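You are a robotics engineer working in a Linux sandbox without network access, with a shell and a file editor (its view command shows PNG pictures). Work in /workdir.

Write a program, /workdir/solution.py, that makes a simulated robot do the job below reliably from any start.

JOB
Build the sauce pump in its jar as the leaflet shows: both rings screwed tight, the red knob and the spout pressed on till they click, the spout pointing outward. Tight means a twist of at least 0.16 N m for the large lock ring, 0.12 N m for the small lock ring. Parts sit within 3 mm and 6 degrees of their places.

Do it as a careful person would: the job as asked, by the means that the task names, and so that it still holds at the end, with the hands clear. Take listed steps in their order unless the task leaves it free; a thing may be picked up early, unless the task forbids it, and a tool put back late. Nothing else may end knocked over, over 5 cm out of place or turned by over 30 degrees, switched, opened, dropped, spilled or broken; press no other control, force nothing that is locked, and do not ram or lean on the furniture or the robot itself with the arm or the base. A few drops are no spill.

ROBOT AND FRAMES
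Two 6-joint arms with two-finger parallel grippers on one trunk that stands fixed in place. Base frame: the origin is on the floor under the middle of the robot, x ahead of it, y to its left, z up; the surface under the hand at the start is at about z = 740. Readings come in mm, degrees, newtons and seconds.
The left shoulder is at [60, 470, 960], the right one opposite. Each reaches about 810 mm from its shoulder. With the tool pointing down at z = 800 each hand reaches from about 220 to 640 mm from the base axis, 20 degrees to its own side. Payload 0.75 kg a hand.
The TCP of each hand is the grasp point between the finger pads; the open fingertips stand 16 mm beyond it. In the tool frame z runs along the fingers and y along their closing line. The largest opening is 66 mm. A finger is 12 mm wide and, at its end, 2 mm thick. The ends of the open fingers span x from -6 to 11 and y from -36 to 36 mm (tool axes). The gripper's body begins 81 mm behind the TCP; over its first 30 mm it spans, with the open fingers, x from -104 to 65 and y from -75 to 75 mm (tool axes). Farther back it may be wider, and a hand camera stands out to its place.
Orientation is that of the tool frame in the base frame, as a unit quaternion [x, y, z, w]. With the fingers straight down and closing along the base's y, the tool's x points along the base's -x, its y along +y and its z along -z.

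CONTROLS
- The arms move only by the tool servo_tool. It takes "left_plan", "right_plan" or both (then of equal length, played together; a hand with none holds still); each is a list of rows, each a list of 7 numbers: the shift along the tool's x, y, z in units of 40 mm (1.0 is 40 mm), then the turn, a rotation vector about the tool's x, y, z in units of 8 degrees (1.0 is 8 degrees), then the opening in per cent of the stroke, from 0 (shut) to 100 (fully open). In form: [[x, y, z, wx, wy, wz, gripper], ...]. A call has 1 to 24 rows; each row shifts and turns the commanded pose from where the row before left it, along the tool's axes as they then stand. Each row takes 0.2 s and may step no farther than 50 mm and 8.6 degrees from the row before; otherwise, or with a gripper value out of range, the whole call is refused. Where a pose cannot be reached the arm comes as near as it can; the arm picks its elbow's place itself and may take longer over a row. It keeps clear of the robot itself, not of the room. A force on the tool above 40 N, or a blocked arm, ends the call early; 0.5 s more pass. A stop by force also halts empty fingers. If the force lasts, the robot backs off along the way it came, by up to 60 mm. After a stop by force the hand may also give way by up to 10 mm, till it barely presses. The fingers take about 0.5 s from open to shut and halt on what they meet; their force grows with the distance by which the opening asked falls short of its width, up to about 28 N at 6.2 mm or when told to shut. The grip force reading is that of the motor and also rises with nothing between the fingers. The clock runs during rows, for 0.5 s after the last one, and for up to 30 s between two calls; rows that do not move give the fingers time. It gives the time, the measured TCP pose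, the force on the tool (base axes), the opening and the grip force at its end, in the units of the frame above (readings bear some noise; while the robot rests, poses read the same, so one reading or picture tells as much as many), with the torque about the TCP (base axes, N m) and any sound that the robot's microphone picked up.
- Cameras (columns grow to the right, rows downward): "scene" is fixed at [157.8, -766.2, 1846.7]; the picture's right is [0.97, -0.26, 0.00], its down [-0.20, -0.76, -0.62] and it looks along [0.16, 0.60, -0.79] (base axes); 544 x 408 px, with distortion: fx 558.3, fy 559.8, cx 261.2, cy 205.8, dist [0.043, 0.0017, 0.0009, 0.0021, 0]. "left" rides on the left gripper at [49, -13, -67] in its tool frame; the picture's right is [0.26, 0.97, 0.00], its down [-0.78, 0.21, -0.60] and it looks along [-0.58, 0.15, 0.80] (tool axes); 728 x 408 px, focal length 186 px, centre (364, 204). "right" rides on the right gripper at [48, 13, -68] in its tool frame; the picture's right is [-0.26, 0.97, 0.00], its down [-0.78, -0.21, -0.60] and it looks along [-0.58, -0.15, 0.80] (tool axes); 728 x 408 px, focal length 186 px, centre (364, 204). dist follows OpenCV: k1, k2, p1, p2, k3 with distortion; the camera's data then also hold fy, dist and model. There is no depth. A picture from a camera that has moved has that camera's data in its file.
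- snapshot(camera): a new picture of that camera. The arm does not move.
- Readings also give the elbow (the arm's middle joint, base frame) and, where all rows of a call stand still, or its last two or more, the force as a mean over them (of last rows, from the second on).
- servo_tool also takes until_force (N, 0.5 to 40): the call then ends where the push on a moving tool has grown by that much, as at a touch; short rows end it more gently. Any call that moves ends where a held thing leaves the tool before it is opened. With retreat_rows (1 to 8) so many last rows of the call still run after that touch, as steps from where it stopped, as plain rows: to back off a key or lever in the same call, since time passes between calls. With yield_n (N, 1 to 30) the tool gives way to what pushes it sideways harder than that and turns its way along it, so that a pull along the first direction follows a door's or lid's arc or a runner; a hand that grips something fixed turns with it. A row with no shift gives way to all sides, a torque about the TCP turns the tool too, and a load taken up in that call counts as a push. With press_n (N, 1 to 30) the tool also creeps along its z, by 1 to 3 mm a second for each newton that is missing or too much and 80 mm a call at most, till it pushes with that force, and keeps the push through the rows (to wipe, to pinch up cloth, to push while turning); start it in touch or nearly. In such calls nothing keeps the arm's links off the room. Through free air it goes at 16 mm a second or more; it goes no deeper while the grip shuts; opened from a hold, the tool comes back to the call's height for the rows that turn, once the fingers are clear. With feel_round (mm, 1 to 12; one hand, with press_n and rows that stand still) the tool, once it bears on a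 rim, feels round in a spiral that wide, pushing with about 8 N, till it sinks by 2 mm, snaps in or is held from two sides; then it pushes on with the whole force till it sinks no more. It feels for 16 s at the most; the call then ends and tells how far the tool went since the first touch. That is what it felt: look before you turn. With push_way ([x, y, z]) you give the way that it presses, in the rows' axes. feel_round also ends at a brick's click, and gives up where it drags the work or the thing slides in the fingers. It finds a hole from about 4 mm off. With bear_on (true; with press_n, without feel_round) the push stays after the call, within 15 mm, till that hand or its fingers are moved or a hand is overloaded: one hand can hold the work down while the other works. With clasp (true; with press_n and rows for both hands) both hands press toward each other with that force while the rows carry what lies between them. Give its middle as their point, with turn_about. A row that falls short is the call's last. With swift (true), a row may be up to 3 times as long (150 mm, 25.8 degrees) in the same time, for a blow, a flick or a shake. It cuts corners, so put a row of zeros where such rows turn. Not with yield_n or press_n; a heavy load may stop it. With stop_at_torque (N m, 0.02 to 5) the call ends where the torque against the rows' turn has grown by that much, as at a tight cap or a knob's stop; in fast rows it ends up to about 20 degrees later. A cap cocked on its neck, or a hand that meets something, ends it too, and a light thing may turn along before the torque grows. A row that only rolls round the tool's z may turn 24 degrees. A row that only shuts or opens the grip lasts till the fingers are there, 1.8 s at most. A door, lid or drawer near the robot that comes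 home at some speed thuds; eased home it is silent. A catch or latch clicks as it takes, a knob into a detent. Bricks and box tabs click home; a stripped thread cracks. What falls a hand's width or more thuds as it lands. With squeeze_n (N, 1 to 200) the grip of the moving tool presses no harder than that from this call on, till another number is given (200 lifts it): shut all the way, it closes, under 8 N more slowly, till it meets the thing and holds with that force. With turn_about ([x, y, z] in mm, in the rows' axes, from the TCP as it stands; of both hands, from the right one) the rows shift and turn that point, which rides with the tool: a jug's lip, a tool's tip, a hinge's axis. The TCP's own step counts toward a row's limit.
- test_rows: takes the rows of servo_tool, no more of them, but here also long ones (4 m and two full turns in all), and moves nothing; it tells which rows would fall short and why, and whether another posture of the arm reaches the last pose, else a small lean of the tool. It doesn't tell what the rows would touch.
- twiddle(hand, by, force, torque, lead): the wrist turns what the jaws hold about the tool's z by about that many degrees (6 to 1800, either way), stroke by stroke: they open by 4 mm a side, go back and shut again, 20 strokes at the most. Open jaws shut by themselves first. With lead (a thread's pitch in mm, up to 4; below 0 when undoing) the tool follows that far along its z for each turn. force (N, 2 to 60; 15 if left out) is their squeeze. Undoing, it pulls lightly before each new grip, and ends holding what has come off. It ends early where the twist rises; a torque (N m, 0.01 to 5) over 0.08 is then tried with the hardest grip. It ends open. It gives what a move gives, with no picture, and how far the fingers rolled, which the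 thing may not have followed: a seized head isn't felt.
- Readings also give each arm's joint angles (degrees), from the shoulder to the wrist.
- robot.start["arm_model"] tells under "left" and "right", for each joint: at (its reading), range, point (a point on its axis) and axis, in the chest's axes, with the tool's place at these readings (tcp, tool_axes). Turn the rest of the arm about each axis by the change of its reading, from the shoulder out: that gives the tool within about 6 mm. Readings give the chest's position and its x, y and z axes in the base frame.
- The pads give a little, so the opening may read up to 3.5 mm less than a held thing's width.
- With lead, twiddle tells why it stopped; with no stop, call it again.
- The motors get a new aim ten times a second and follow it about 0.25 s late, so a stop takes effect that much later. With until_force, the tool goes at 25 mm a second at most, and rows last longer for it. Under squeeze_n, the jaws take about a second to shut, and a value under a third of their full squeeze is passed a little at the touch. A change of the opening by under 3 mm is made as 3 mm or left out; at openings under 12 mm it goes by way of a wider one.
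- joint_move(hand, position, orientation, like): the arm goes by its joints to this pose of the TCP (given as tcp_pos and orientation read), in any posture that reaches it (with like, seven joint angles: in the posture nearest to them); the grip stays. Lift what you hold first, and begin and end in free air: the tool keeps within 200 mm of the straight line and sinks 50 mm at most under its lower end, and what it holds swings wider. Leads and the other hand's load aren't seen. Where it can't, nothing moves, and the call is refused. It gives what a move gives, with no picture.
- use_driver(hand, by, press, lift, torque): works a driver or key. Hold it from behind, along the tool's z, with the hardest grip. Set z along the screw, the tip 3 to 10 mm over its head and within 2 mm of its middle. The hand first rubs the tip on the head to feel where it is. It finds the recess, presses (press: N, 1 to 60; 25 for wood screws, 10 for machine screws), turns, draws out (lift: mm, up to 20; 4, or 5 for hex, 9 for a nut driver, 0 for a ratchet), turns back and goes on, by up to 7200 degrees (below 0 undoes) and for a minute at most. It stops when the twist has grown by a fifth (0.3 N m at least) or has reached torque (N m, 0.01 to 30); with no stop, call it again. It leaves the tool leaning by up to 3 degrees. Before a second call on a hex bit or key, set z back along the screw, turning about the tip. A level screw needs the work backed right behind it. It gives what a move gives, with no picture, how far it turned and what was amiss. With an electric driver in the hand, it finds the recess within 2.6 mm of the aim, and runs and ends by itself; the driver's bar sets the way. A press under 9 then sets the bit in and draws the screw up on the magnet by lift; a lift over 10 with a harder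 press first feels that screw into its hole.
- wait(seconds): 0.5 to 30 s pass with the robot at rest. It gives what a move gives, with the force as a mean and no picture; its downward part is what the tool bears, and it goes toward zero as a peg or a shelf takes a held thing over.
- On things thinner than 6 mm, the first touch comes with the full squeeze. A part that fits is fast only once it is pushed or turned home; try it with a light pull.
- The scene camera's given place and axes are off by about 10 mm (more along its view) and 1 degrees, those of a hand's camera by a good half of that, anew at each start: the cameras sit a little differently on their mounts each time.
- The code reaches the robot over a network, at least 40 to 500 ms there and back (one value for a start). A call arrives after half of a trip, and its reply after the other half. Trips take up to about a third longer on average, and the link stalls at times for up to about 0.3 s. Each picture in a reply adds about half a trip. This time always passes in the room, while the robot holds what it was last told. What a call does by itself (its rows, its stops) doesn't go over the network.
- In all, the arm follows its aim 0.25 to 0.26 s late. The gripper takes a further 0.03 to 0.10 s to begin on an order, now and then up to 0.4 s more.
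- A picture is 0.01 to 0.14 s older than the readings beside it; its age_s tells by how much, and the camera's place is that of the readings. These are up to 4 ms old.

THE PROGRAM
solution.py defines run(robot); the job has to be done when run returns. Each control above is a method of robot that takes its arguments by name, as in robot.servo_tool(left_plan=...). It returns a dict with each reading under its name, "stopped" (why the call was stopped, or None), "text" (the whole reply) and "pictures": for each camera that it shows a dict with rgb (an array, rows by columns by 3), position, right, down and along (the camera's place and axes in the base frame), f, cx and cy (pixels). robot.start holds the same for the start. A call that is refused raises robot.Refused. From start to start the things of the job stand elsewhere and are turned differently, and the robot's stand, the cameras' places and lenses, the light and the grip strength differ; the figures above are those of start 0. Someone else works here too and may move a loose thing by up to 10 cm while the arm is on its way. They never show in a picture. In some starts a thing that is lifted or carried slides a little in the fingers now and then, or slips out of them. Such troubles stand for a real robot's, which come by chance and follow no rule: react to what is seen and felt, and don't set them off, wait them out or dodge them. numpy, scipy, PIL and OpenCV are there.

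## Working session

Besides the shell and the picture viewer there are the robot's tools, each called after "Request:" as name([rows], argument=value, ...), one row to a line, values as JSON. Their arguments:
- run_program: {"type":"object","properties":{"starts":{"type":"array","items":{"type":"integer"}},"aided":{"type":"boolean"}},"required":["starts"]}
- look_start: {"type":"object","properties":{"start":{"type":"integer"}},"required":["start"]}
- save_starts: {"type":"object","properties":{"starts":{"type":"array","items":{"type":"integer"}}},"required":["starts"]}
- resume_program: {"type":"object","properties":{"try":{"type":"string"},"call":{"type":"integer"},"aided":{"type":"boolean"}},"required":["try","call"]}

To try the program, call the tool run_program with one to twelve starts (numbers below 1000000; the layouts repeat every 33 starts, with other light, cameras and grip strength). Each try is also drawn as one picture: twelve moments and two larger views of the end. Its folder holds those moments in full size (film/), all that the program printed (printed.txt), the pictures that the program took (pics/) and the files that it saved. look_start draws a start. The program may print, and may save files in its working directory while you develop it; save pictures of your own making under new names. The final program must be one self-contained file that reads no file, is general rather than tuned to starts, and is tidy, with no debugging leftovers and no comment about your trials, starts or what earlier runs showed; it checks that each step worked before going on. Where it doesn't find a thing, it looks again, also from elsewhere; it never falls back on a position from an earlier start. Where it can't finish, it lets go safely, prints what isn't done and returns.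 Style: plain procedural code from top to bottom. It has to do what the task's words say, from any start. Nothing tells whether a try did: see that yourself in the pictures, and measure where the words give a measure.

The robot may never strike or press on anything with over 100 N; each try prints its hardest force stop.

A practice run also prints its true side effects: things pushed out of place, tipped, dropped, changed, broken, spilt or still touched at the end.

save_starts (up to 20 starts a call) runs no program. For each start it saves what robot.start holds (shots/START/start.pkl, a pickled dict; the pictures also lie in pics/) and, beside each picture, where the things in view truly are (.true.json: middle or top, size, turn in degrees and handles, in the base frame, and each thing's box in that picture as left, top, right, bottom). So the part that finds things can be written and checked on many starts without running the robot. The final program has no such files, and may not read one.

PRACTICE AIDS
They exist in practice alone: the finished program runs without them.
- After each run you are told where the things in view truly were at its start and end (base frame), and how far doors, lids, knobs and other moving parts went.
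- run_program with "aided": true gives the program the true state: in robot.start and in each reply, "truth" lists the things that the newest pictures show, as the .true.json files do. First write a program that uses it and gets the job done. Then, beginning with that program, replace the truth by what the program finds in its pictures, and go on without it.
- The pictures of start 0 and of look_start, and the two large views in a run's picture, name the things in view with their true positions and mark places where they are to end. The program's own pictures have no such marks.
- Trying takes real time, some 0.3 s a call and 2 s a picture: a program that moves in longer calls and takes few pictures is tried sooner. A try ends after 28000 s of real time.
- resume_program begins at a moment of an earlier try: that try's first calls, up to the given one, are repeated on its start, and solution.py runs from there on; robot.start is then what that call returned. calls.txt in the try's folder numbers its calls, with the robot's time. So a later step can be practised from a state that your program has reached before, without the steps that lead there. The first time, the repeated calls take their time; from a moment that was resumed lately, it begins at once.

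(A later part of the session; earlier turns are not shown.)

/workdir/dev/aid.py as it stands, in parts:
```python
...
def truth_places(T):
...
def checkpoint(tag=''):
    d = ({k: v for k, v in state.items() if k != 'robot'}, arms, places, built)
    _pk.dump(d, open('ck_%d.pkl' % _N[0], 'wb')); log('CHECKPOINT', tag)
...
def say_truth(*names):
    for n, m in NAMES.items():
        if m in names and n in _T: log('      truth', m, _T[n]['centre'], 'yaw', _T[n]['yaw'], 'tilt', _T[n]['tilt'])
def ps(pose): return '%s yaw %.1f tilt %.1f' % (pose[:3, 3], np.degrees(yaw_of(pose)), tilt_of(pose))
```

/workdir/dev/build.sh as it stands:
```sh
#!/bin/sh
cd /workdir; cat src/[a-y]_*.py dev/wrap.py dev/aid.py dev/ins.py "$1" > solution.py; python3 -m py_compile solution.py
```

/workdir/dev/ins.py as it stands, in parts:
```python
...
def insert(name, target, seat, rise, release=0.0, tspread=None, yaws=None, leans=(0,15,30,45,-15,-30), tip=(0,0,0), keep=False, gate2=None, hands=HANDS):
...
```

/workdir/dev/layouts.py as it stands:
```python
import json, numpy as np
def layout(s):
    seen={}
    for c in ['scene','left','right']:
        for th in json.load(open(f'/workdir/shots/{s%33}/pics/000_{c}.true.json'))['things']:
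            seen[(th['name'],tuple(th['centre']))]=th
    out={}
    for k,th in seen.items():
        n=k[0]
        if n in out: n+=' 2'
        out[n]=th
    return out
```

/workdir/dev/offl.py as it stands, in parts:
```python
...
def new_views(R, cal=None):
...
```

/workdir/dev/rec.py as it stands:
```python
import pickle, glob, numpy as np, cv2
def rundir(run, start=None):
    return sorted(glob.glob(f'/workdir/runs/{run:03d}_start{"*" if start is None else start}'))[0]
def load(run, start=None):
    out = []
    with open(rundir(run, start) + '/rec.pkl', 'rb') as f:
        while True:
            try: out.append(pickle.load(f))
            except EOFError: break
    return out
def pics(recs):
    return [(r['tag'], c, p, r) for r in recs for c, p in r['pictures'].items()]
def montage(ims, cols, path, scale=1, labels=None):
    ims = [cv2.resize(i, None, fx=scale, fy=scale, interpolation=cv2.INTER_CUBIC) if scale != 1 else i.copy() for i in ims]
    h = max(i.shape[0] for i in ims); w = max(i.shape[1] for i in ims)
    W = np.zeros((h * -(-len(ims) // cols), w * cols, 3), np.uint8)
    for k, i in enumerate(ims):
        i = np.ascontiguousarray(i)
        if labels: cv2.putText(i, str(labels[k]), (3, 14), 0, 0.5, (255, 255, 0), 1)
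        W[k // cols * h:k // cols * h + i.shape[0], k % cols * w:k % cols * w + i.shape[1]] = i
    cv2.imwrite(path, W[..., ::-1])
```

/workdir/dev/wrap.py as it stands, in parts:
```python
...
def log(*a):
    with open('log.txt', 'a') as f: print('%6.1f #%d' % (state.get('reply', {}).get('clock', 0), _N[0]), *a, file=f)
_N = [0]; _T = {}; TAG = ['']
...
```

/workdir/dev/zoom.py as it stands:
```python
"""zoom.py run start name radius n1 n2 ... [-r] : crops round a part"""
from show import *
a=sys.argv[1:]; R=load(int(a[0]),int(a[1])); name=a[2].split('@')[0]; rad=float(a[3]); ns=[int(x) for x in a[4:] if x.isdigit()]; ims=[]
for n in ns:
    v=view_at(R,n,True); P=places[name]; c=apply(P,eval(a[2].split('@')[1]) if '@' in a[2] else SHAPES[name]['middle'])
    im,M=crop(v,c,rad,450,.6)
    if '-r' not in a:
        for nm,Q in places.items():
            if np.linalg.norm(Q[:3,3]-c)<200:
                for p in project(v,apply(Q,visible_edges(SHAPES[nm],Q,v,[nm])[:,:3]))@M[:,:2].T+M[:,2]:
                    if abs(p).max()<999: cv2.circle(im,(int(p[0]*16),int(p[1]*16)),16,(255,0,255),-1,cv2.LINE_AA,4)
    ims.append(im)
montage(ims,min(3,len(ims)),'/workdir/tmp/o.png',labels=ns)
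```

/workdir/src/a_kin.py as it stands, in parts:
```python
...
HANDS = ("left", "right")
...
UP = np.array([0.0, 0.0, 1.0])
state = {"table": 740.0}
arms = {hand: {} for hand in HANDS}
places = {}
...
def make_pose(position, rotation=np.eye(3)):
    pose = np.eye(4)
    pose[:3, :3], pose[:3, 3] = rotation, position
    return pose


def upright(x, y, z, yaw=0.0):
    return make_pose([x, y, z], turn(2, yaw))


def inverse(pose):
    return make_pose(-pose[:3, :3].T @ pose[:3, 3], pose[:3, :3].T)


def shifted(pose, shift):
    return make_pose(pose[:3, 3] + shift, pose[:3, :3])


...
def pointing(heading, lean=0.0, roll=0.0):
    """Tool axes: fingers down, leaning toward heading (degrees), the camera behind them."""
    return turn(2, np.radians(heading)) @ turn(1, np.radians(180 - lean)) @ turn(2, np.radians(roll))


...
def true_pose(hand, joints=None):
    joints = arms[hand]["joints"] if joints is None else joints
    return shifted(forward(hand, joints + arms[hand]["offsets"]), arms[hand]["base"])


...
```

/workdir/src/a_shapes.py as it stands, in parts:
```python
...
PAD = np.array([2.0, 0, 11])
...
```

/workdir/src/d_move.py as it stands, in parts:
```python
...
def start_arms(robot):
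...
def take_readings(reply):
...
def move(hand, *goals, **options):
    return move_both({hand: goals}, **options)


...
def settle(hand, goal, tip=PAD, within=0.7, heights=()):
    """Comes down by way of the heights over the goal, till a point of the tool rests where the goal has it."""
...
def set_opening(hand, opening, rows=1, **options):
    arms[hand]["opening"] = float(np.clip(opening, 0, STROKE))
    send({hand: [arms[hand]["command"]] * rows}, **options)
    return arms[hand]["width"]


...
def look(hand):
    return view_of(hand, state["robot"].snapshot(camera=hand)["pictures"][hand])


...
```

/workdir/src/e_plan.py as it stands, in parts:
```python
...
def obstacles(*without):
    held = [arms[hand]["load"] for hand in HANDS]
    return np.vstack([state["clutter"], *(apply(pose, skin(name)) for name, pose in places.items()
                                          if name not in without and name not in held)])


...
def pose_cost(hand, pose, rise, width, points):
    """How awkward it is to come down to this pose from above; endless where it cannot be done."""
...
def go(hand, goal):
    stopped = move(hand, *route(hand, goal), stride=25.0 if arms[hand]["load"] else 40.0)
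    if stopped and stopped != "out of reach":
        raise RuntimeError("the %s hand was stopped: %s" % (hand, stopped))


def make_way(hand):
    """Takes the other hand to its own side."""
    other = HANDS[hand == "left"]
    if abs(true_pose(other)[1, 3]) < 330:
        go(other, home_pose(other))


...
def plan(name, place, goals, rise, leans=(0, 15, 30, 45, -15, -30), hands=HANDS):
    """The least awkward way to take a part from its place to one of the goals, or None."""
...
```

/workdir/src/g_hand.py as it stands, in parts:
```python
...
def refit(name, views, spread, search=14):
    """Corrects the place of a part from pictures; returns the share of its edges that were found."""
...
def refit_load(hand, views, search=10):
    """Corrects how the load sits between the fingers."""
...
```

View /workdir/tmp/o.png

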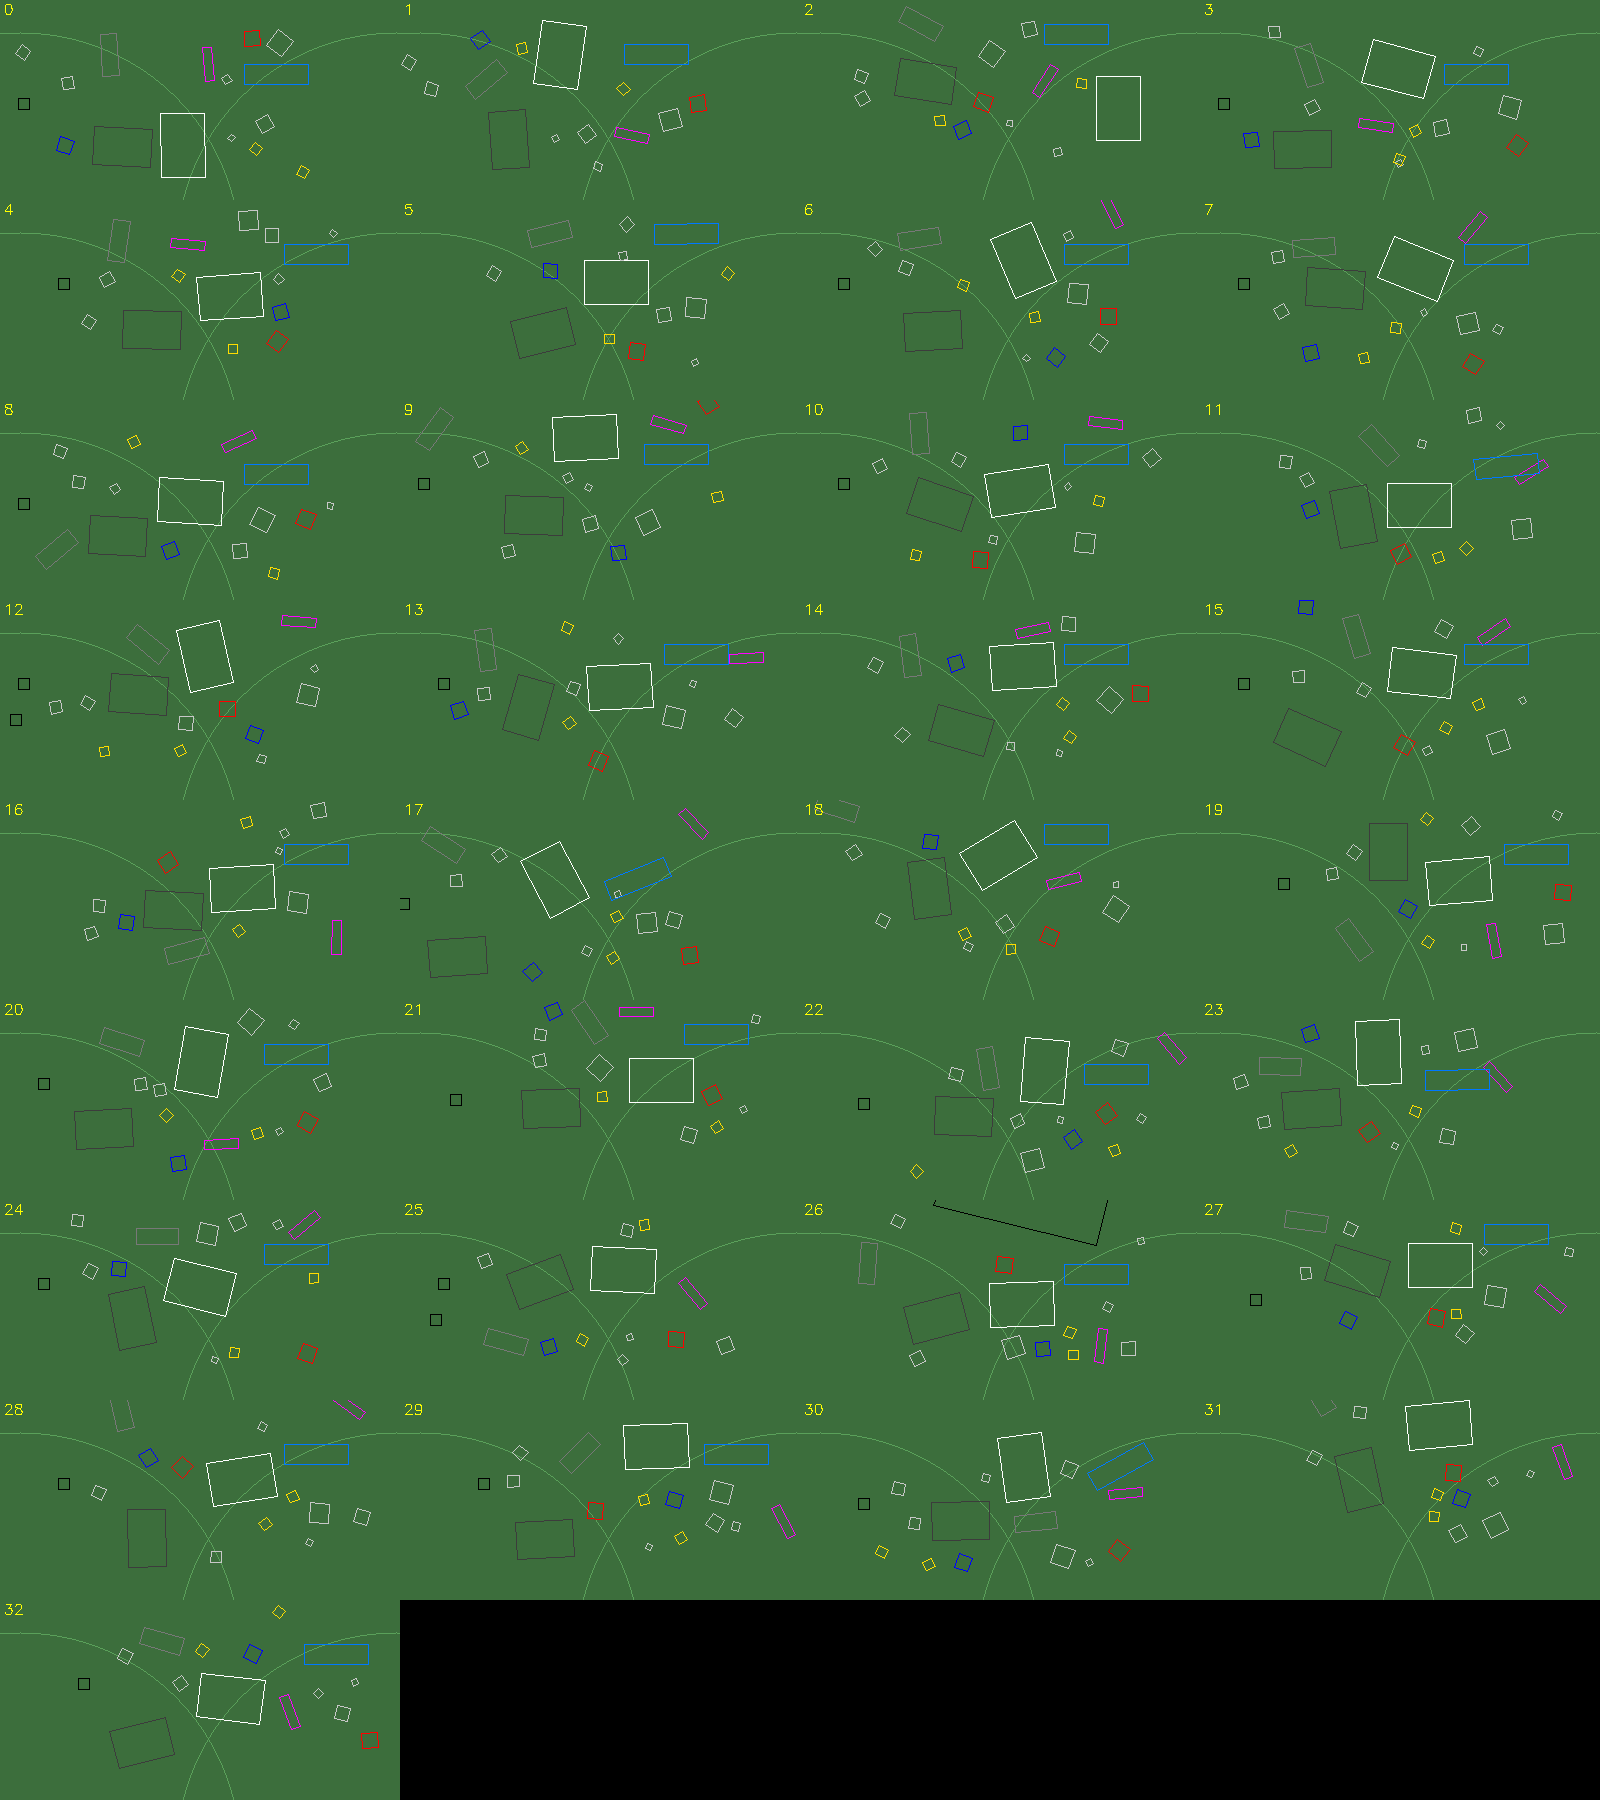

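```bash
cd /workdir; cat dev/e5.py dev/e6.py | head -50; tail -3 runs/012_start26/calls.txt; tail -3 runs/012_start3/calls.txt;  cat runs/012_start26/log.txt | tail; python3 -c "
import sys; sys.path.insert(0,'dev')
from layouts import *
for n,t in layout(3).items(): print(n,t['centre'],t['size'],t['yaw'])"
```

```text
def main(robot):
    start_arms(robot)
    h = 'right'
    move('left', make_pose([300, 450, 950], pointing(0)))
    move(h, make_pose([360, -30, 930], pointing(40)))
    J = [0, 1, 3, 4, 5, 6]
    c0 = joints_for(h, arms[h]['command'])
    def show(tag, c):
        log(tag, 'c', np.degrees(c - c0), 'q', np.degrees(arms[h]['joints'] - c0), 'read', np.array(state['reply'][h + '_joint angles'])[J], arms[h]['force'])
    show('init', c0)
    for k in range(2): take_readings(robot.wait(seconds=1)); show('wait', c0)
    c = c0.copy()
    for j, steps in ((2, [.3] * 4 + [-.3] * 6 + [0, 1.5, 0, 0]), (1, [.4] * 3 + [-.4] * 7 + [0, 2.5, 0, 0]), (4, [.2] * 4 + [-.2] * 5), (0, [.1] * 4 + [-.1] * 6)):
        for d in steps:
            c[j] += np.radians(d)
            if d: send({h: [forward(h, c)]})
            else: take_readings(robot.wait(seconds=1))
            show('%d %4.1f' % (j, d), c)
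def main(robot):
    start_arms(robot)
    rng = np.random.default_rng(0)
    J = [0, 1, 3, 4, 5, 6]
    def both(f):
        send({h: f(h) for h in HANDS})
    def show(tag):
        for h in HANDS:
            c = joints_for(h, G[h]); q = np.radians(state['reply'][h + '_joint angles'])[J]
            log(tag, h[0], 'dp', read_pose(state['reply'], h)[:3, 3] - G[h][:3, 3], 'q-c', np.degrees(q - c))
    for P in ([(380, 130, 900, -30), (380, -130, 850, 30)], [(350, 350, 850, 0), (420, -250, 960, 20)]):
        G = {h: make_pose(p[:3], pointing(p[3])) for h, p in zip(HANDS, P)}
        move_both({h: [G[h]] for h in HANDS})
        Q = {h: joints_for(h, G[h]) for h in HANDS}
        def away():
            both(lambda h: [forward(h, Q[h] + np.radians(rng.uniform(-2, 2, 6)))] * 2)
        for k in range(5):
            away(); both(lambda h: [G[h]] * 2); show('plain')
        A = np.radians([0.5, 1.6, -1.3, 0.8, 0.8, 0.8])
        for k in range(5):
            away(); both(lambda h: [forward(h, Q[h] + A * (-1) ** i * (1 - i / 12)) for i in range(13)] + [G[h]]); show('dith1')
        for k in range(5):
            away(); both(lambda h: [forward(h, Q[h] + A * (-1) ** (i // 2) * (1 - (i // 2) / 10)) for i in range(21)] + [G[h]]); show('dith2')
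        for k in range(5):
            away(); both(lambda h: [forward(h, Q[h] - A * s) for s in (2, 2, 2, 1.5, 1, .6, .3, .1, 0, 0)]); show('oneway')
        for k in range(3):
            take_readings(robot.wait(seconds=4)); show('wait')
25 40.5 s servo_tool
26 41.0 s snapshot
27 41.5 s snapshot
25 29.6 s servo_tool
26 29.7 s snapshot
27 29.8 s snapshot
  40.5 #27 real time 49
pump jar [517.0, 24.0, 796.0] [160.0, 110.0, 112.0] 75.0
pump body [526.0, 247.0, 806.0] [104.0, 42.0, 132.0] 18.0
large valve ball [561.0, -177.0, 749.0] [19.0, 19.0, 19.0] -23.0
small valve ball [281.0, 21.0, 758.0] [14.0, 14.0, 14.0] -63.0
pump spring [610.0, 334.0, 762.0] [28.0, 27.0, 45.0] -87.0
piston rod [422.0, 239.0, 798.0] [29.0, 29.0, 115.0] 117.0
pump lid [316.0, 263.0, 751.0] [144.0, 94.0, 22.0] -89.0
guide bush [340.0, 391.0, 751.0] [35.0, 35.0, 23.0] 6.0
portion collar [363.0, -19.0, 745.0] [24.0, 23.0, 11.0] -62.0
portion collar 2 [291.0, 22.0, 745.0] [24.0, 23.0, 11.0] 160.0
large lock ring [422.0, -255.0, 754.0] [48.0, 48.0, 28.0] -16.0
small lock ring [370.0, -83.0, 747.0] [34.0, 34.0, 15.0] 12.0
plunger knob [326.0, -274.0, 751.0] [40.0, 38.0, 22.0] -38.0
pump spout [376.0, 80.0, 751.0] [85.0, 23.0, 66.0] -98.0
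drying block [505.0, -170.0, 750.0] [160.0, 50.0, 20.0] -90.0
wooden grip [430.0, 460.0, 780.0] [28.0, 27.0, 80.0] 90.0
```

```bash
cd /workdir; cat >> dev/aid.py <<'EOF'
def cached_start(robot, s):
    R = []
    with open('/workdir/runs/012_start%d/rec.pkl' % s, 'rb') as f:
        while True:
            try: R.append(_pk.load(f))
            except EOFError: break
    class Rob: start = R[0]
    start_arms(Rob); state['robot'] = robot
    cal = _pk.load(open('/workdir/tmp/cal12_%d.pkl' % s, 'rb'))
    for h in HANDS: arms[h].update(R[-1]['arms'][h]); arms[h].update(cal[h]); arms[h].setdefault('load', None)
    take_readings([r for r in R if 'clock' in r][-1]); _N[0] = R[-1]['n']
    import json
    for c in ('scene', 'left', 'right'):
        seen = set()
        for t in json.load(open('/workdir/shots/%d/pics/000_%s.true.json' % (s, c)))['things']:
            n = t['name'] + (' 2' if t['name'] in seen else ''); seen.add(t['name']); _T.setdefault(n, t)
    truth_places(_T)
EOF
cat > dev/e13.py <<'EOF'
def main(robot):
    cached_start(robot, 3)
    goal = upright(475, -15, 740, np.radians(10))
    way = plan('jar', places['jar'], [goal, goal @ upright(0,0,0,np.pi)], 30, (0,15,30,45,-15,-30,-45))
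    hand, grasp, arm = way['hand'], way['grasp'], arms[way['hand']]
    log(hand, way['cost'], ps(places['jar'] @ grasp), ps(way['goal'] @ grasp))
    make_way(hand); arm['opening'] = 40
    go(hand, shifted(places['jar'] @ grasp, 55 * UP))
    refit('jar', [look(hand)], [5,5,1,0,0,0.04])
    settle(hand, places['jar'] @ grasp, within=1.2, heights=(35, 8)); look(hand)
    log(set_opening(hand, 0), arm['force']); look(hand); say_truth('jar')
    grip = inverse(true_pose(hand)) @ places['jar']
    arm.update(load='jar', grip=grip)
    start = true_pose(hand)
    for h in (10, 25, 50):
        move(hand, shifted(start, h * UP), stride=12); refit_load(hand, [look(hand)]); say_truth('jar'); log(ps(places['jar']), arm['force'], arm['width'])
    move(hand, shifted(way['goal'] @ grasp, 50 * UP), stride=12); refit_load(hand, [look(hand)]); say_truth('jar'); log(ps(places['jar']), arm['force'], arm['width'])
    for h in (20, 5, 0, -2):
        move(hand, shifted(way['goal'] @ grasp, h * UP), stride=8, free=h > 8); look(hand); say_truth('jar'); log(h, ps(places['jar']), arm['force'])
    arm['load'] = None; set_opening(hand, 30, rows=2); move(hand, shifted(true_pose(hand), 60 * UP), stride=12); look(hand); say_truth('jar')
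EOF
sh dev/build.sh dev/e13.py
```

```text
(no output)
```

Request:
resume_program(try="012_start3", call=27, aided=true)

```text
start 3: the program ran to its end; ended at 59 s after 29 calls; force stops 1, the hardest at 40 N; side effects: none; picture: runs/025_start3/film.png
truly, at the start (base frame, mm): pump jar middle [517.0, 24.0, 796.0], turned 75.0 degrees; pump body middle [526.0, 247.0, 806.0], turned 18.0 degrees; large valve ball middle [561.0, -177.0, 749.0], turned -23.0 degrees; small valve ball middle [281.0, 21.0, 758.0], turned -63.0 degrees; pump spring middle [610.0, 334.0, 762.0], turned -87.0 degrees; piston rod middle [422.0, 239.0, 798.0], turned 117.0 degrees; pump lid middle [316.0, 263.0, 751.0], turned -89.0 degrees; guide bush middle [340.0, 391.0, 751.0], turned 6.0 degrees; portion collar middle [363.0, -19.0, 745.0], turned -62.0 degrees; portion collar middle [291.0, 22.0, 745.0], turned 160.0 degrees; large lock ring middle [422.0, -255.0, 754.0], turned -16.0 degrees; small lock ring middle [370.0, -83.0, 747.0], turned 12.0 degrees; plunger knob middle [326.0, -274.0, 751.0], turned -38.0 degrees; pump spout middle [376.0, 80.0, 751.0], turned -98.0 degrees; drying block middle [505.0, -170.0, 750.0], turned -90.0 degrees; wooden grip middle [430.0, 460.0, 780.0], turned 90.0 degrees
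truly, at the end (base frame, mm): pump jar middle [478.0, -8.0, 796.0], turned 20.0 degrees; pump body middle [526.0, 247.0, 806.0], turned 18.0 degrees; large valve ball middle [561.0, -177.0, 749.0], turned -23.0 degrees; small valve ball middle [281.0, 21.0, 758.0], turned -63.0 degrees; pump spring middle [610.0, 334.0, 762.0], turned -87.0 degrees; piston rod middle [422.0, 239.0, 798.0], turned 117.0 degrees; pump lid middle [316.0, 263.0, 751.0], turned -89.0 degrees; guide bush middle [340.0, 391.0, 751.0], turned 6.0 degrees; portion collar middle [363.0, -19.0, 745.0], turned -62.0 degrees; portion collar middle [291.0, 22.0, 745.0], turned 160.0 degrees; large lock ring middle [422.0, -255.0, 754.0], turned -16.0 degrees; small lock ring middle [370.0, -83.0, 747.0], turned 12.0 degrees; plunger knob middle [326.0, -274.0, 751.0], turned -38.0 degrees; pump spout middle [376.0, 80.0, 751.0], turned -98.0 degrees; drying block middle [505.0, -170.0, 750.0], turned -90.0 degrees; sauce pump leaflet middle [765.0, -36.0, 873.0], turned -89.0 degrees
```

```bash
cd /workdir; cat runs/025_start3/log.txt
```

```text
  29.6 #27 left 12.865331587139995 [495.63 -41.19 842.53] yaw 165.0 tilt 150.0 [406.89 -23.18 842.53] yaw 100.0 tilt 150.0
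  35.2 #30    refit jar [514.55  32.08 740.03] yaw 75.7 tilt 0.0 moved [7.18 4.46 0.03] share 0.31 n 122
  36.8 #31       step 35 [-0.69  1.57 -6.52]
  38.0 #32       step 8 [0.23 0.05 5.25]
  39.2 #33       step 0 [ 0.24 -0.5   1.86]
  40.2 #34       settle [ 0.42 -0.53 -0.04]
  41.4 #36 2.7 [ 5.2 -6.2  0.3]
  41.4 #37       truth jar [517.0, 24.0, 796.0] yaw 75.0 tilt 0
  42.5 #39    in hand jar [0.15 0.05 0.02] [ 0.7  -1.82  0.18] share 0.32 n 120
  42.5 #39       truth jar [517.0, 25.0, 796.0] yaw 74.0 tilt 0
  42.5 #39 [514.96  32.93 740.64] yaw 74.7 tilt 0.9 [ 3.5 -3.4 -9.2] 3.1
  44.1 #41    in hand jar [-0.25 -0.79  0.23] [ 1.64 -1.5   0.01] share 0.28 n 124
  44.1 #41       truth jar [517.0, 27.0, 798.0] yaw 73.0 tilt 2
  44.1 #41 [515.75  33.61 743.26] yaw 74.3 tilt 1.9 [  0.7  -0.5 -12.9] 3.4
  45.9 #43    in hand jar [1.67 0.73 0.51] [-1.25  0.36  1.24] share 0.15 n 125
  45.9 #43       truth jar [507.0, 21.0, 807.0] yaw 75.0 tilt 8
  45.9 #43 [504.96  33.34 759.25] yaw 75.8 tilt 0.3 [  2.7  -5.  -19.1] 4.4
  45.9 #44    >> servo_tool stopped in row 4 (left hand): the force on the tool passed its limit at 40 N (the readings are from after the stop); the commanded pose is now the measured one ['stops so far: 1, the hardest at 40 N', 'stopped in row 4 (left hand): the force on the tool passed its limit at 40 N (the readings are from after the stop); the commanded pose is now the measured one']
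  47.4 #45    in hand jar [-0.56  0.14  0.16] [ 0.35 -3.39 -0.73] share 0.22 n 128
  47.4 #45       truth jar [497.0, 20.0, 796.0] yaw 67.0 tilt 0
  47.4 #45 [498.14  28.5  739.59] yaw 65.7 tilt 0.6 [-10.5  14.9   2.1] 3.1
  47.4 #46    >> servo_tool None ['stops so far: 1, the hardest at 40 N']
  50.8 #47       truth jar [487.0, -1.0, 796.0] yaw 23.0 tilt 0
  50.8 #47 20 [497.51  -7.57 738.43] yaw 11.0 tilt 4.9 [ 19.  -14.9  -8.5]
  50.8 #48    >> servo_tool None ['stops so far: 1, the hardest at 40 N']
  52.7 #49       truth jar [485.0, -3.0, 796.0] yaw 21.0 tilt 0
  52.7 #49 5 [495.37  -9.3  738.94] yaw 8.8 tilt 5.3 [13.9 -5.6 -9.2]
  52.7 #50    >> servo_tool None ['stops so far: 1, the hardest at 40 N']
  54.2 #51       truth jar [484.0, -3.0, 796.0] yaw 21.0 tilt 0
  54.2 #51 0 [495.47  -9.63 739.37] yaw 9.1 tilt 5.8 [10.8 -3.2 -7.2]
  54.2 #52    >> servo_tool None ['stops so far: 1, the hardest at 40 N']
  55.8 #53       truth jar [481.0, -7.0, 796.0] yaw 20.0 tilt 0
  55.8 #53 -2 [492.35 -13.33 739.79] yaw 8.8 tilt 6.0 [ 1.7  5.9 -8.5]
  55.8 #54    >> servo_tool None ['stops so far: 1, the hardest at 40 N']
  57.2 #55    >> servo_tool None ['stops so far: 1, the hardest at 40 N']
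  59.2 #56       truth jar [478.0, -8.0, 796.0] yaw 20.0 tilt 0
  59.2 #56 real time 45
```

```bash
cd /workdir; cat > dev/e14.py <<'EOF'
def main(robot):
    cached_start(robot, 26)
    hand = 'right'; arm = arms[hand]
    best = None
    for side in (1, -1):
        for hd in (0, 180):
            R = pointing(hd, 0); g = make_pose(np.array([0, side * 43.5, 74]) - R @ PAD, R)
            c = pose_cost(hand, places['jar'] @ g, 100, 20, obstacles('jar'))
            log(side, hd, c, ps(places['jar'] @ g))
            if best is None or c < best[0]: best = (c, g)
    grasp = best[1]
    make_way(hand); arm['opening'] = 36
    go(hand, shifted(places['jar'] @ grasp, 70 * UP))
    refit('jar', [look(hand)], [5,5,1,0,0,0.04])
    start = places['jar'] @ grasp
    def sweep(tag):
        for h in (10, 20, 35, 50, 75, 100, 75, 50, 35, 20, 10, 0):
            move(hand, shifted(start, h * UP), stride=12, free=False); take_readings(robot.wait(seconds=0.5)); f = arm['force']
            if tag == 'full': look(hand); say_truth('jar')
            log(tag, h, true_pose(hand)[:3, 3] - start[:3, 3], f, np.array(state['reply'][hand + '_moment']), arm['width'])
    settle(hand, start, within=1.2, heights=(45, 8)); sweep('empty')
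    settle(hand, start, within=1.2)
    log(set_opening(hand, 0), arm['force']); checkpoint('held'); sweep('full')
    set_opening(hand, 30, rows=2); move(hand, shifted(true_pose(hand), 70 * UP), stride=12); look(hand); say_truth('jar')
EOF
sh dev/build.sh dev/e14.py
```

```text
(no output)
```

Request:
resume_program(try="012_start26", call=27, aided=true)

```text
start 26: the program ran to its end; ended at 156 s after 77 calls; force stops 3, the hardest at 56 N; side effects: none; picture: runs/026_start26/film.png
truly, at the start (base frame, mm): pump jar middle [429.0, -35.0, 796.0], turned -88.0 degrees; pump body middle [531.0, 350.0, 806.0], turned 176.0 degrees; large valve ball middle [423.0, -250.0, 749.0], turned -121.0 degrees; small valve ball middle [587.0, -332.0, 747.0], turned 11.0 degrees; pump spring middle [636.0, 275.0, 762.0], turned -116.0 degrees; piston rod middle [294.0, 226.0, 798.0], turned 113.0 degrees; pump lid middle [394.0, 179.0, 751.0], turned -75.0 degrees; guide bush middle [317.0, -88.0, 751.0], turned 3.0 degrees; portion collar middle [359.0, -155.0, 745.0], turned 158.0 degrees; portion collar middle [303.0, -164.0, 745.0], turned -92.0 degrees; large lock ring middle [322.0, -14.0, 754.0], turned 107.0 degrees; small lock ring middle [318.0, -301.0, 747.0], turned 91.0 degrees; plunger knob middle [527.0, 9.0, 751.0], turned -99.0 degrees; pump spout middle [326.0, -232.0, 751.0], turned -7.0 degrees; drying block middle [505.0, -220.0, 750.0], turned -90.0 degrees; sauce pump leaflet middle [720.0, -40.0, 873.0], turned -104.0 degrees
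truly, at the end (base frame, mm): pump jar middle [440.0, -18.0, 796.0], turned -92.0 degrees; pump body middle [531.0, 350.0, 806.0], turned 176.0 degrees; large valve ball middle [423.0, -250.0, 749.0], turned -121.0 degrees; small valve ball middle [587.0, -332.0, 747.0], turned 11.0 degrees; pump spring middle [636.0, 275.0, 762.0], turned -116.0 degrees; piston rod middle [294.0, 226.0, 798.0], turned 113.0 degrees; pump lid middle [394.0, 179.0, 751.0], turned -75.0 degrees; guide bush middle [317.0, -88.0, 751.0], turned 3.0 degrees; portion collar middle [359.0, -155.0, 745.0], turned 158.0 degrees; portion collar middle [303.0, -164.0, 745.0], turned -92.0 degrees; large lock ring middle [322.0, -14.0, 754.0], turned 107.0 degrees; small lock ring middle [318.0, -301.0, 747.0], turned 91.0 degrees; plunger knob middle [527.0, 9.0, 751.0], turned -99.0 degrees; pump spout middle [326.0, -232.0, 751.0], turned -7.0 degrees; drying block middle [505.0, -220.0, 750.0], turned -90.0 degrees; wooden grip middle [430.0, 410.0, 780.0], turned 90.0 degrees
```

```bash
cd /workdir; cat runs/026_start26/log.txt
```

```text
  40.5 #27 1 0 inf [472.54 -35.48 825.  ] yaw 92.0 tilt 180.0
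  40.5 #27 1 180 inf [472.4  -31.48 825.  ] yaw -88.0 tilt 180.0
  40.5 #27 -1 0 2.3756290961305115 [385.6  -38.52 825.  ] yaw 92.0 tilt 180.0
  40.5 #27 -1 180 1.5517914068777405 [385.46 -34.52 825.  ] yaw -88.0 tilt 180.0
  49.5 #30    refit jar [422.8  -37.78 740.44] yaw -87.4 tilt 0.0 moved [ 2.56 -6.29  0.44] share 0.24 n 121
  52.1 #31       step 45 [ 2.32 -0.92 -2.15]
  52.1 #32    >> servo_tool stopped in row 4 (right hand): the force on the tool passed its limit at 48 N (the readings are from after the stop); the commanded pose is now the measured one ['stops so far: 1, the hardest at 48 N', 'stopped in row 4 (right hand): the force on the tool passed its limit at 48 N (the readings are from after the stop); the commanded pose is now the measured one']
  53.9 #32       step 8 [ 3.34  0.63 34.75]
  53.9 #33    >> servo_tool stopped in row 5 (right hand): the force on the tool passed its limit at 56 N (the readings are from after the stop); the commanded pose is now the measured one ['stops so far: 2, the hardest at 56 N', 'stopped in row 5 (right hand): the force on the tool passed its limit at 56 N (the readings are from after the stop); the commanded pose is now the measured one']
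  55.8 #33       step 0 [ 4.3   1.37 42.47]
  55.8 #34    >> servo_tool None ['stops so far: 2, the hardest at 56 N']
  57.8 #34       settle [ 2.13  2.02 33.02]
  57.8 #35    >> servo_tool stopped in row 4 (right hand): the force on the tool passed its limit at 46 N (the readings are from after the stop); the commanded pose is now the measured one ['stops so far: 3, the hardest at 56 N', 'stopped in row 4 (right hand): the force on the tool passed its limit at 46 N (the readings are from after the stop); the commanded pose is now the measured one']
  59.3 #36    >> servo_tool None ['stops so far: 3, the hardest at 56 N']
  60.9 #37    >> wait None ['stops so far: 3, the hardest at 56 N']
  62.4 #37 empty 10 [-8.56  6.22 -1.1 ] [-0.3  2.9  4.8] [-0.31 -0.1   0.15] 36.3
  62.4 #38    >> servo_tool None ['stops so far: 3, the hardest at 56 N']
  63.9 #39    >> wait None ['stops so far: 3, the hardest at 56 N']
  65.4 #39 empty 20 [-9.18  4.56  3.3 ] [-1.7 -0.8 -1.4] [ 0.03 -0.06  0.08] 35.9
  65.4 #40    >> servo_tool None ['stops so far: 3, the hardest at 56 N']
  67.1 #41    >> wait None ['stops so far: 3, the hardest at 56 N']
  68.5 #41 empty 35 [-7.71  2.97 12.62] [ 0.4  1.8 -2.9] [ 0.04 -0.11  0.04] 35.9
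  68.5 #42    >> servo_tool None ['stops so far: 3, the hardest at 56 N']
  70.5 #43    >> wait None ['stops so far: 3, the hardest at 56 N']
  72.0 #43 empty 50 [-3.88  0.81 26.75] [ 0.4  1.2 -2.3] [ 0.08 -0.04  0.  ] 35.9
  72.0 #44    >> servo_tool None ['stops so far: 3, the hardest at 56 N']
  74.1 #45    >> wait None ['stops so far: 3, the hardest at 56 N']
  75.4 #45 empty 75 [-2.51 -0.37 52.62] [ 0.   1.5 -1.8] [ 0.09 -0.03  0.01] 35.9
  75.4 #46    >> servo_tool None ['stops so far: 3, the hardest at 56 N']
  77.4 #47    >> wait None ['stops so far: 3, the hardest at 56 N']
  78.8 #47 empty 100 [-1.22  0.86 76.74] [ 0.4  0.7 -2.1] [ 0.05 -0.09  0.02] 35.9
  78.8 #48    >> servo_tool None ['stops so far: 3, the hardest at 56 N']
  80.2 #49    >> wait None ['stops so far: 3, the hardest at 56 N']
  81.6 #49 empty 75 [-0.43  0.99 61.57] [3.1 5.  1.4] [-0.07  0.12 -0.01] 35.9
  81.6 #50    >> servo_tool None ['stops so far: 3, the hardest at 56 N']
  83.0 #51    >> wait None ['stops so far: 3, the hardest at 56 N']
  84.4 #51 empty 50 [-0.05  1.4  44.22] [-0.6  0.6  1.4] [-0.05  0.06  0.  ] 35.9
  84.4 #52    >> servo_tool None ['stops so far: 3, the hardest at 56 N']
  85.7 #53    >> wait None ['stops so far: 3, the hardest at 56 N']
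  87.1 #53 empty 35 [-1.91  1.97 17.75] [1.3 1.9 2.2] [-0.14 -0.02  0.09] 35.9
  87.1 #54    >> servo_tool None ['stops so far: 3, the hardest at 56 N']
  88.5 #55    >> wait None ['stops so far: 3, the hardest at 56 N']
  89.9 #55 empty 20 [-2.27  3.19 11.8 ] [1.9 3.3 1.8] [-0.16  0.02  0.04] 35.9
  89.9 #56    >> servo_tool None ['stops so far: 3, the hardest at 56 N']
  91.3 #57    >> wait None ['stops so far: 3, the hardest at 56 N']
  92.6 #57 empty 10 [-2.32  4.4   5.72] [1.1 3.5 4. ] [-0.19  0.04  0.07] 36.3
  92.6 #58    >> servo_tool None ['stops so far: 3, the hardest at 56 N']
  94.0 #59    >> wait None ['stops so far: 3, the hardest at 56 N']
  95.5 #59 empty 0 [-7.08  6.96 -9.  ] [0.1 3.7 9.6] [-0.32 -0.31  0.14] 36.3
  95.5 #60    >> servo_tool None ['stops so far: 3, the hardest at 56 N']
  97.0 #60       step 0 [-6.99  7.15 -9.14]
  97.0 #61    >> servo_tool None ['stops so far: 3, the hardest at 56 N']
  98.5 #61       settle [-8.99  6.07 -6.82]
  98.5 #62    >> servo_tool None ['stops so far: 3, the hardest at 56 N']
 100.1 #62       settle [-9.13  4.57 -6.19]
 100.1 #63    >> servo_tool None ['stops so far: 3, the hardest at 56 N']
 101.4 #63       settle [-7.9   2.64 -4.51]
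 101.4 #64    >> servo_tool None ['stops so far: 3, the hardest at 56 N']
 102.8 #64       settle [-4.73  1.36 -1.31]
 102.8 #65    >> servo_tool None ['stops so far: 3, the hardest at 56 N']
 104.2 #65 3.0 [ 1.4  5.5 -3.3]
 104.2 #65 CHECKPOINT held
 104.2 #66    >> servo_tool None ['stops so far: 3, the hardest at 56 N']
 105.5 #67    >> wait None ['stops so far: 3, the hardest at 56 N']
 106.8 #68       truth jar [421.0, 2.0, 797.0] yaw -88.0 tilt 1
 106.8 #68 full 10 [ 1.28 -3.41  2.2 ] [-0.3  5.3 -4. ] [0.02 0.11 0.4 ] 3.0
 106.8 #69    >> servo_tool None ['stops so far: 3, the hardest at 56 N']
 109.0 #70    >> wait None ['stops so far: 3, the hardest at 56 N']
 110.3 #71       truth jar [421.0, -3.0, 798.0] yaw -88.0 tilt 2
 110.3 #71 full 20 [ 1.95 -7.57  5.  ] [  1.9   4.5 -13.2] [0.12 0.14 0.29] 3.0
 110.3 #72    >> servo_tool None ['stops so far: 3, the hardest at 56 N']
 112.7 #73    >> wait None ['stops so far: 3, the hardest at 56 N']
 114.1 #74       truth jar [422.0, -9.0, 801.0] yaw -89.0 tilt 3
 114.1 #74 full 35 [  2.52 -12.33   9.13] [  4.3   6.1 -15.6] [-0.06  0.31  0.24] 3.0
 114.1 #75    >> servo_tool None ['stops so far: 3, the hardest at 56 N']
 116.6 #76    >> wait None ['stops so far: 3, the hardest at 56 N']
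 118.1 #77       truth jar [424.0, -13.0, 805.0] yaw -90.0 tilt 7
 118.1 #77 full 50 [  5.28 -15.36  17.85] [  4.6   6.  -17.1] [-0.2   0.38  0.14] 3.3
 118.1 #78    >> servo_tool None ['stops so far: 3, the hardest at 56 N']
 120.8 #79    >> wait None ['stops so far: 3, the hardest at 56 N']
 122.2 #80       truth jar [427.0, -24.0, 812.0] yaw -93.0 tilt 11
 122.2 #80 full 75 [  7.79 -21.99  28.76] [  7.7   8.5 -20.5] [-0.63  0.62 -0.01] 3.7
 122.2 #81    >> servo_tool None ['stops so far: 3, the hardest at 56 N']
 125.4 #82    >> wait None ['stops so far: 3, the hardest at 56 N']
 126.9 #83       truth jar [428.0, -24.0, 829.0] yaw -93.0 tilt 12
 126.9 #83 full 100 [  9.3  -21.29  46.69] [  8.4  10.3 -21.7] [-0.58  0.54 -0.02] 3.7
 126.9 #84    >> servo_tool None ['stops so far: 3, the hardest at 56 N']
 129.6 #85    >> wait None ['stops so far: 3, the hardest at 56 N']
 131.1 #86       truth jar [429.0, -21.0, 818.0] yaw -93.0 tilt 11
 131.1 #86 full 75 [  9.64 -19.33  35.18] [ 10.   13.6 -18.9] [-0.77  0.66  0.01] 3.7
 131.1 #87    >> servo_tool None ['stops so far: 3, the hardest at 56 N']
 133.6 #88    >> wait None ['stops so far: 3, the hardest at 56 N']
 135.0 #89       truth jar [436.0, -24.0, 808.0] yaw -94.0 tilt 8
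 135.0 #89 full 50 [ 14.6  -21.86  22.71] [  7.4   6.9 -15.6] [-0.63  0.51 -0.13] 3.3
 135.0 #90    >> servo_tool None ['stops so far: 3, the hardest at 56 N']
 137.3 #91    >> wait None ['stops so far: 3, the hardest at 56 N']
 138.8 #92       truth jar [436.0, -22.0, 803.0] yaw -93.0 tilt 5
 138.8 #92 full 35 [ 12.79 -22.09  13.85] [  5.1   5.6 -12.2] [-0.45  0.46 -0.08] 3.0
 138.8 #93    >> servo_tool None ['stops so far: 3, the hardest at 56 N']
 141.1 #94    >> wait None ['stops so far: 3, the hardest at 56 N']
 142.5 #95       truth jar [438.0, -21.0, 801.0] yaw -93.0 tilt 3
 142.5 #95 full 20 [ 14.86 -21.01  10.48] [ 1.6  1.2 -8.4] [-0.16  0.39 -0.07] 3.0
 142.5 #96    >> servo_tool None ['stops so far: 3, the hardest at 56 N']
 144.8 #97    >> wait None ['stops so far: 3, the hardest at 56 N']
 146.3 #98       truth jar [441.0, -17.0, 798.0] yaw -93.0 tilt 1
 146.3 #98 full 10 [ 17.17 -17.83   4.88] [ -7.1 -10.2  -3.5] [ 0.06  0.12 -0.08] 3.0
 146.3 #99    >> servo_tool None ['stops so far: 3, the hardest at 56 N']
 148.7 #100    >> wait None ['stops so far: 3, the hardest at 56 N']
 150.2 #101       truth jar [440.0, -18.0, 796.0] yaw -93.0 tilt 0
 150.2 #101 full 0 [ 17.32 -19.45   1.58] [-2.8 -6.  11.3] [-0.58  0.   -0.03] 3.0
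 150.2 #102    >> servo_tool None ['stops so far: 3, the hardest at 56 N']
 152.3 #103    >> servo_tool None ['stops so far: 3, the hardest at 56 N']
 154.7 #104       truth jar [440.0, -18.0, 796.0] yaw -92.0 tilt 0
 154.7 #104 real time 152
```

```bash
cd /workdir
python3 dev/show.py 26 26 29 30 68 83 -f; python3 - <<'EOF'
import sys; sys.path.insert(0,'/workdir/dev')
from rec import *
R=load(26,26); print([(r['n'],list(r['pictures'])) for r in R if r['pictures']])
EOF
```

```text
[(0, ['right']), (30, ['right']), (68, ['right']), (71, ['right']), (74, ['right']), (77, ['right']), (80, ['right']), (83, ['right']), (86, ['right']), (89, ['right']), (92, ['right']), (95, ['right']), (98, ['right']), (101, ['right']), (104, ['right'])]Traceback (most recent call last):
  File "/workdir/dev/show.py", line 27, in <module>
    ims=[overlay(view_at(R,n,True),'-r' in a,k,box) for n in ns]
                 ~~~~~~~^^^^^^^^^^
  File "/workdir/dev/show.py", line 12, in view_at
    h=[c for c in R[i]['pictures'] if c!='scene'][0]
      ~~~~~~~~~~~~~~~~~~~~~~~~~~~~~~~~~~~~~~~~~~~^^^
IndexError: list index out of range
```

```bash
cd /workdir; python3 dev/show.py 26 26 30 68 -f; cp tmp/o.png tmp/o1.png; python3 dev/zoom.py 26 26 jar 110 30 68 104 -r; python3 -c "
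import cv2, numpy as np
a=cv2.imread('tmp/o1.png'); b=cv2.imread('tmp/o.png'); w=max(a.shape[1],b.shape[1])
cv2.imwrite('tmp/o.png',np.vstack([np.pad(i,((0,0),(0,w-i.shape[1]),(0,0))) for i in (a,b)]))"
```

```text
(no output)
```

View /workdir/tmp/o.png

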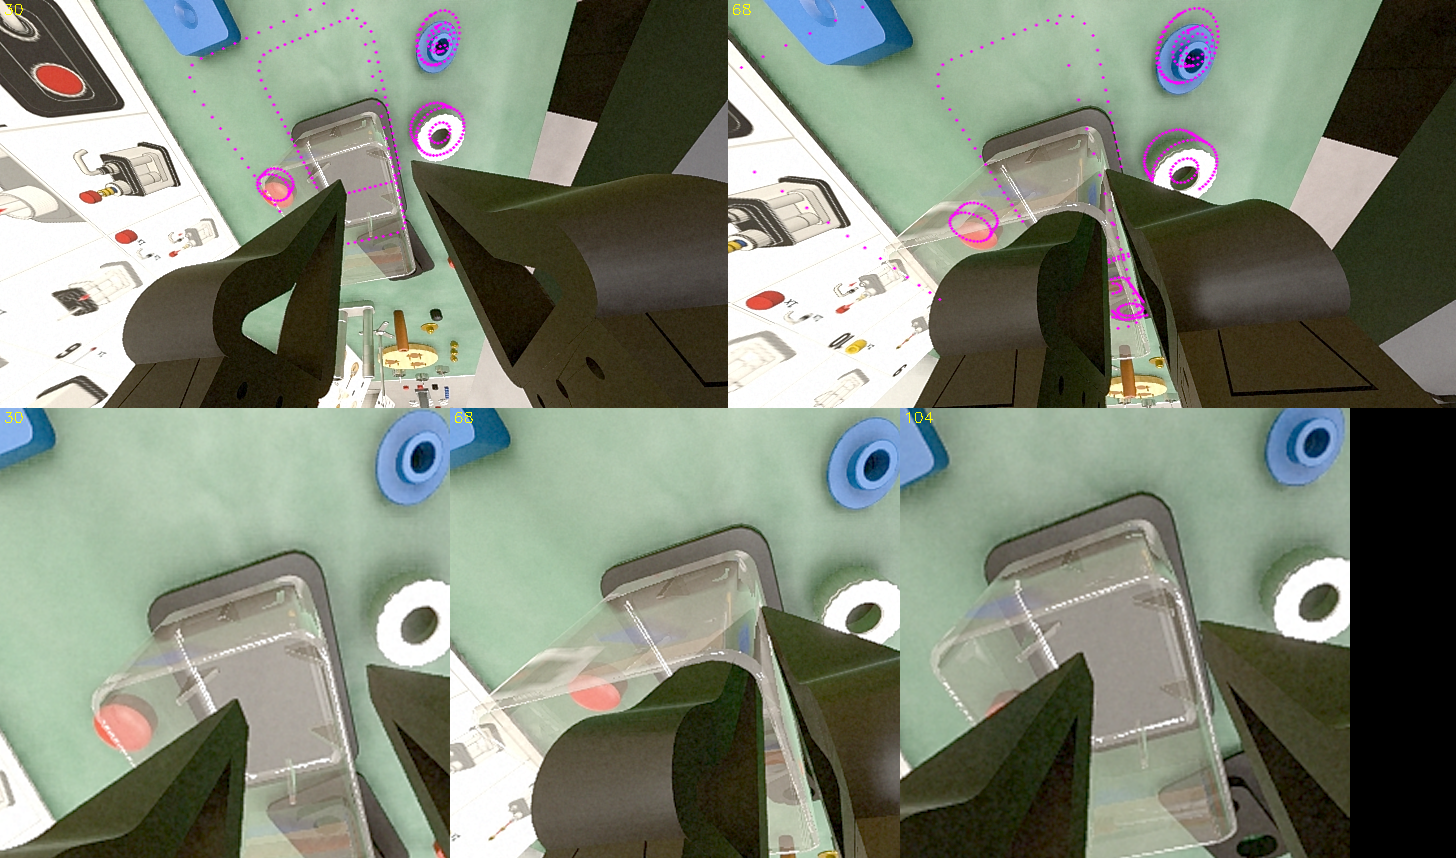

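```bash
cd /workdir; cat > dev/t21.py <<'EOF'
from offl import *
import pickle
s=int(sys.argv[1]); R=load(12,s); V=new_views(R,pickle.load(open(f'/workdir/tmp/cal12_{s}.pkl','rb')))
montage([v['rgb'] for v in V],4,'/workdir/tmp/o.png',0.6,labels=[v['hand'][0]+str(i) for i,v in enumerate(V)])
EOF
python3 dev/t21.py 3
```

```text
(no output)
```

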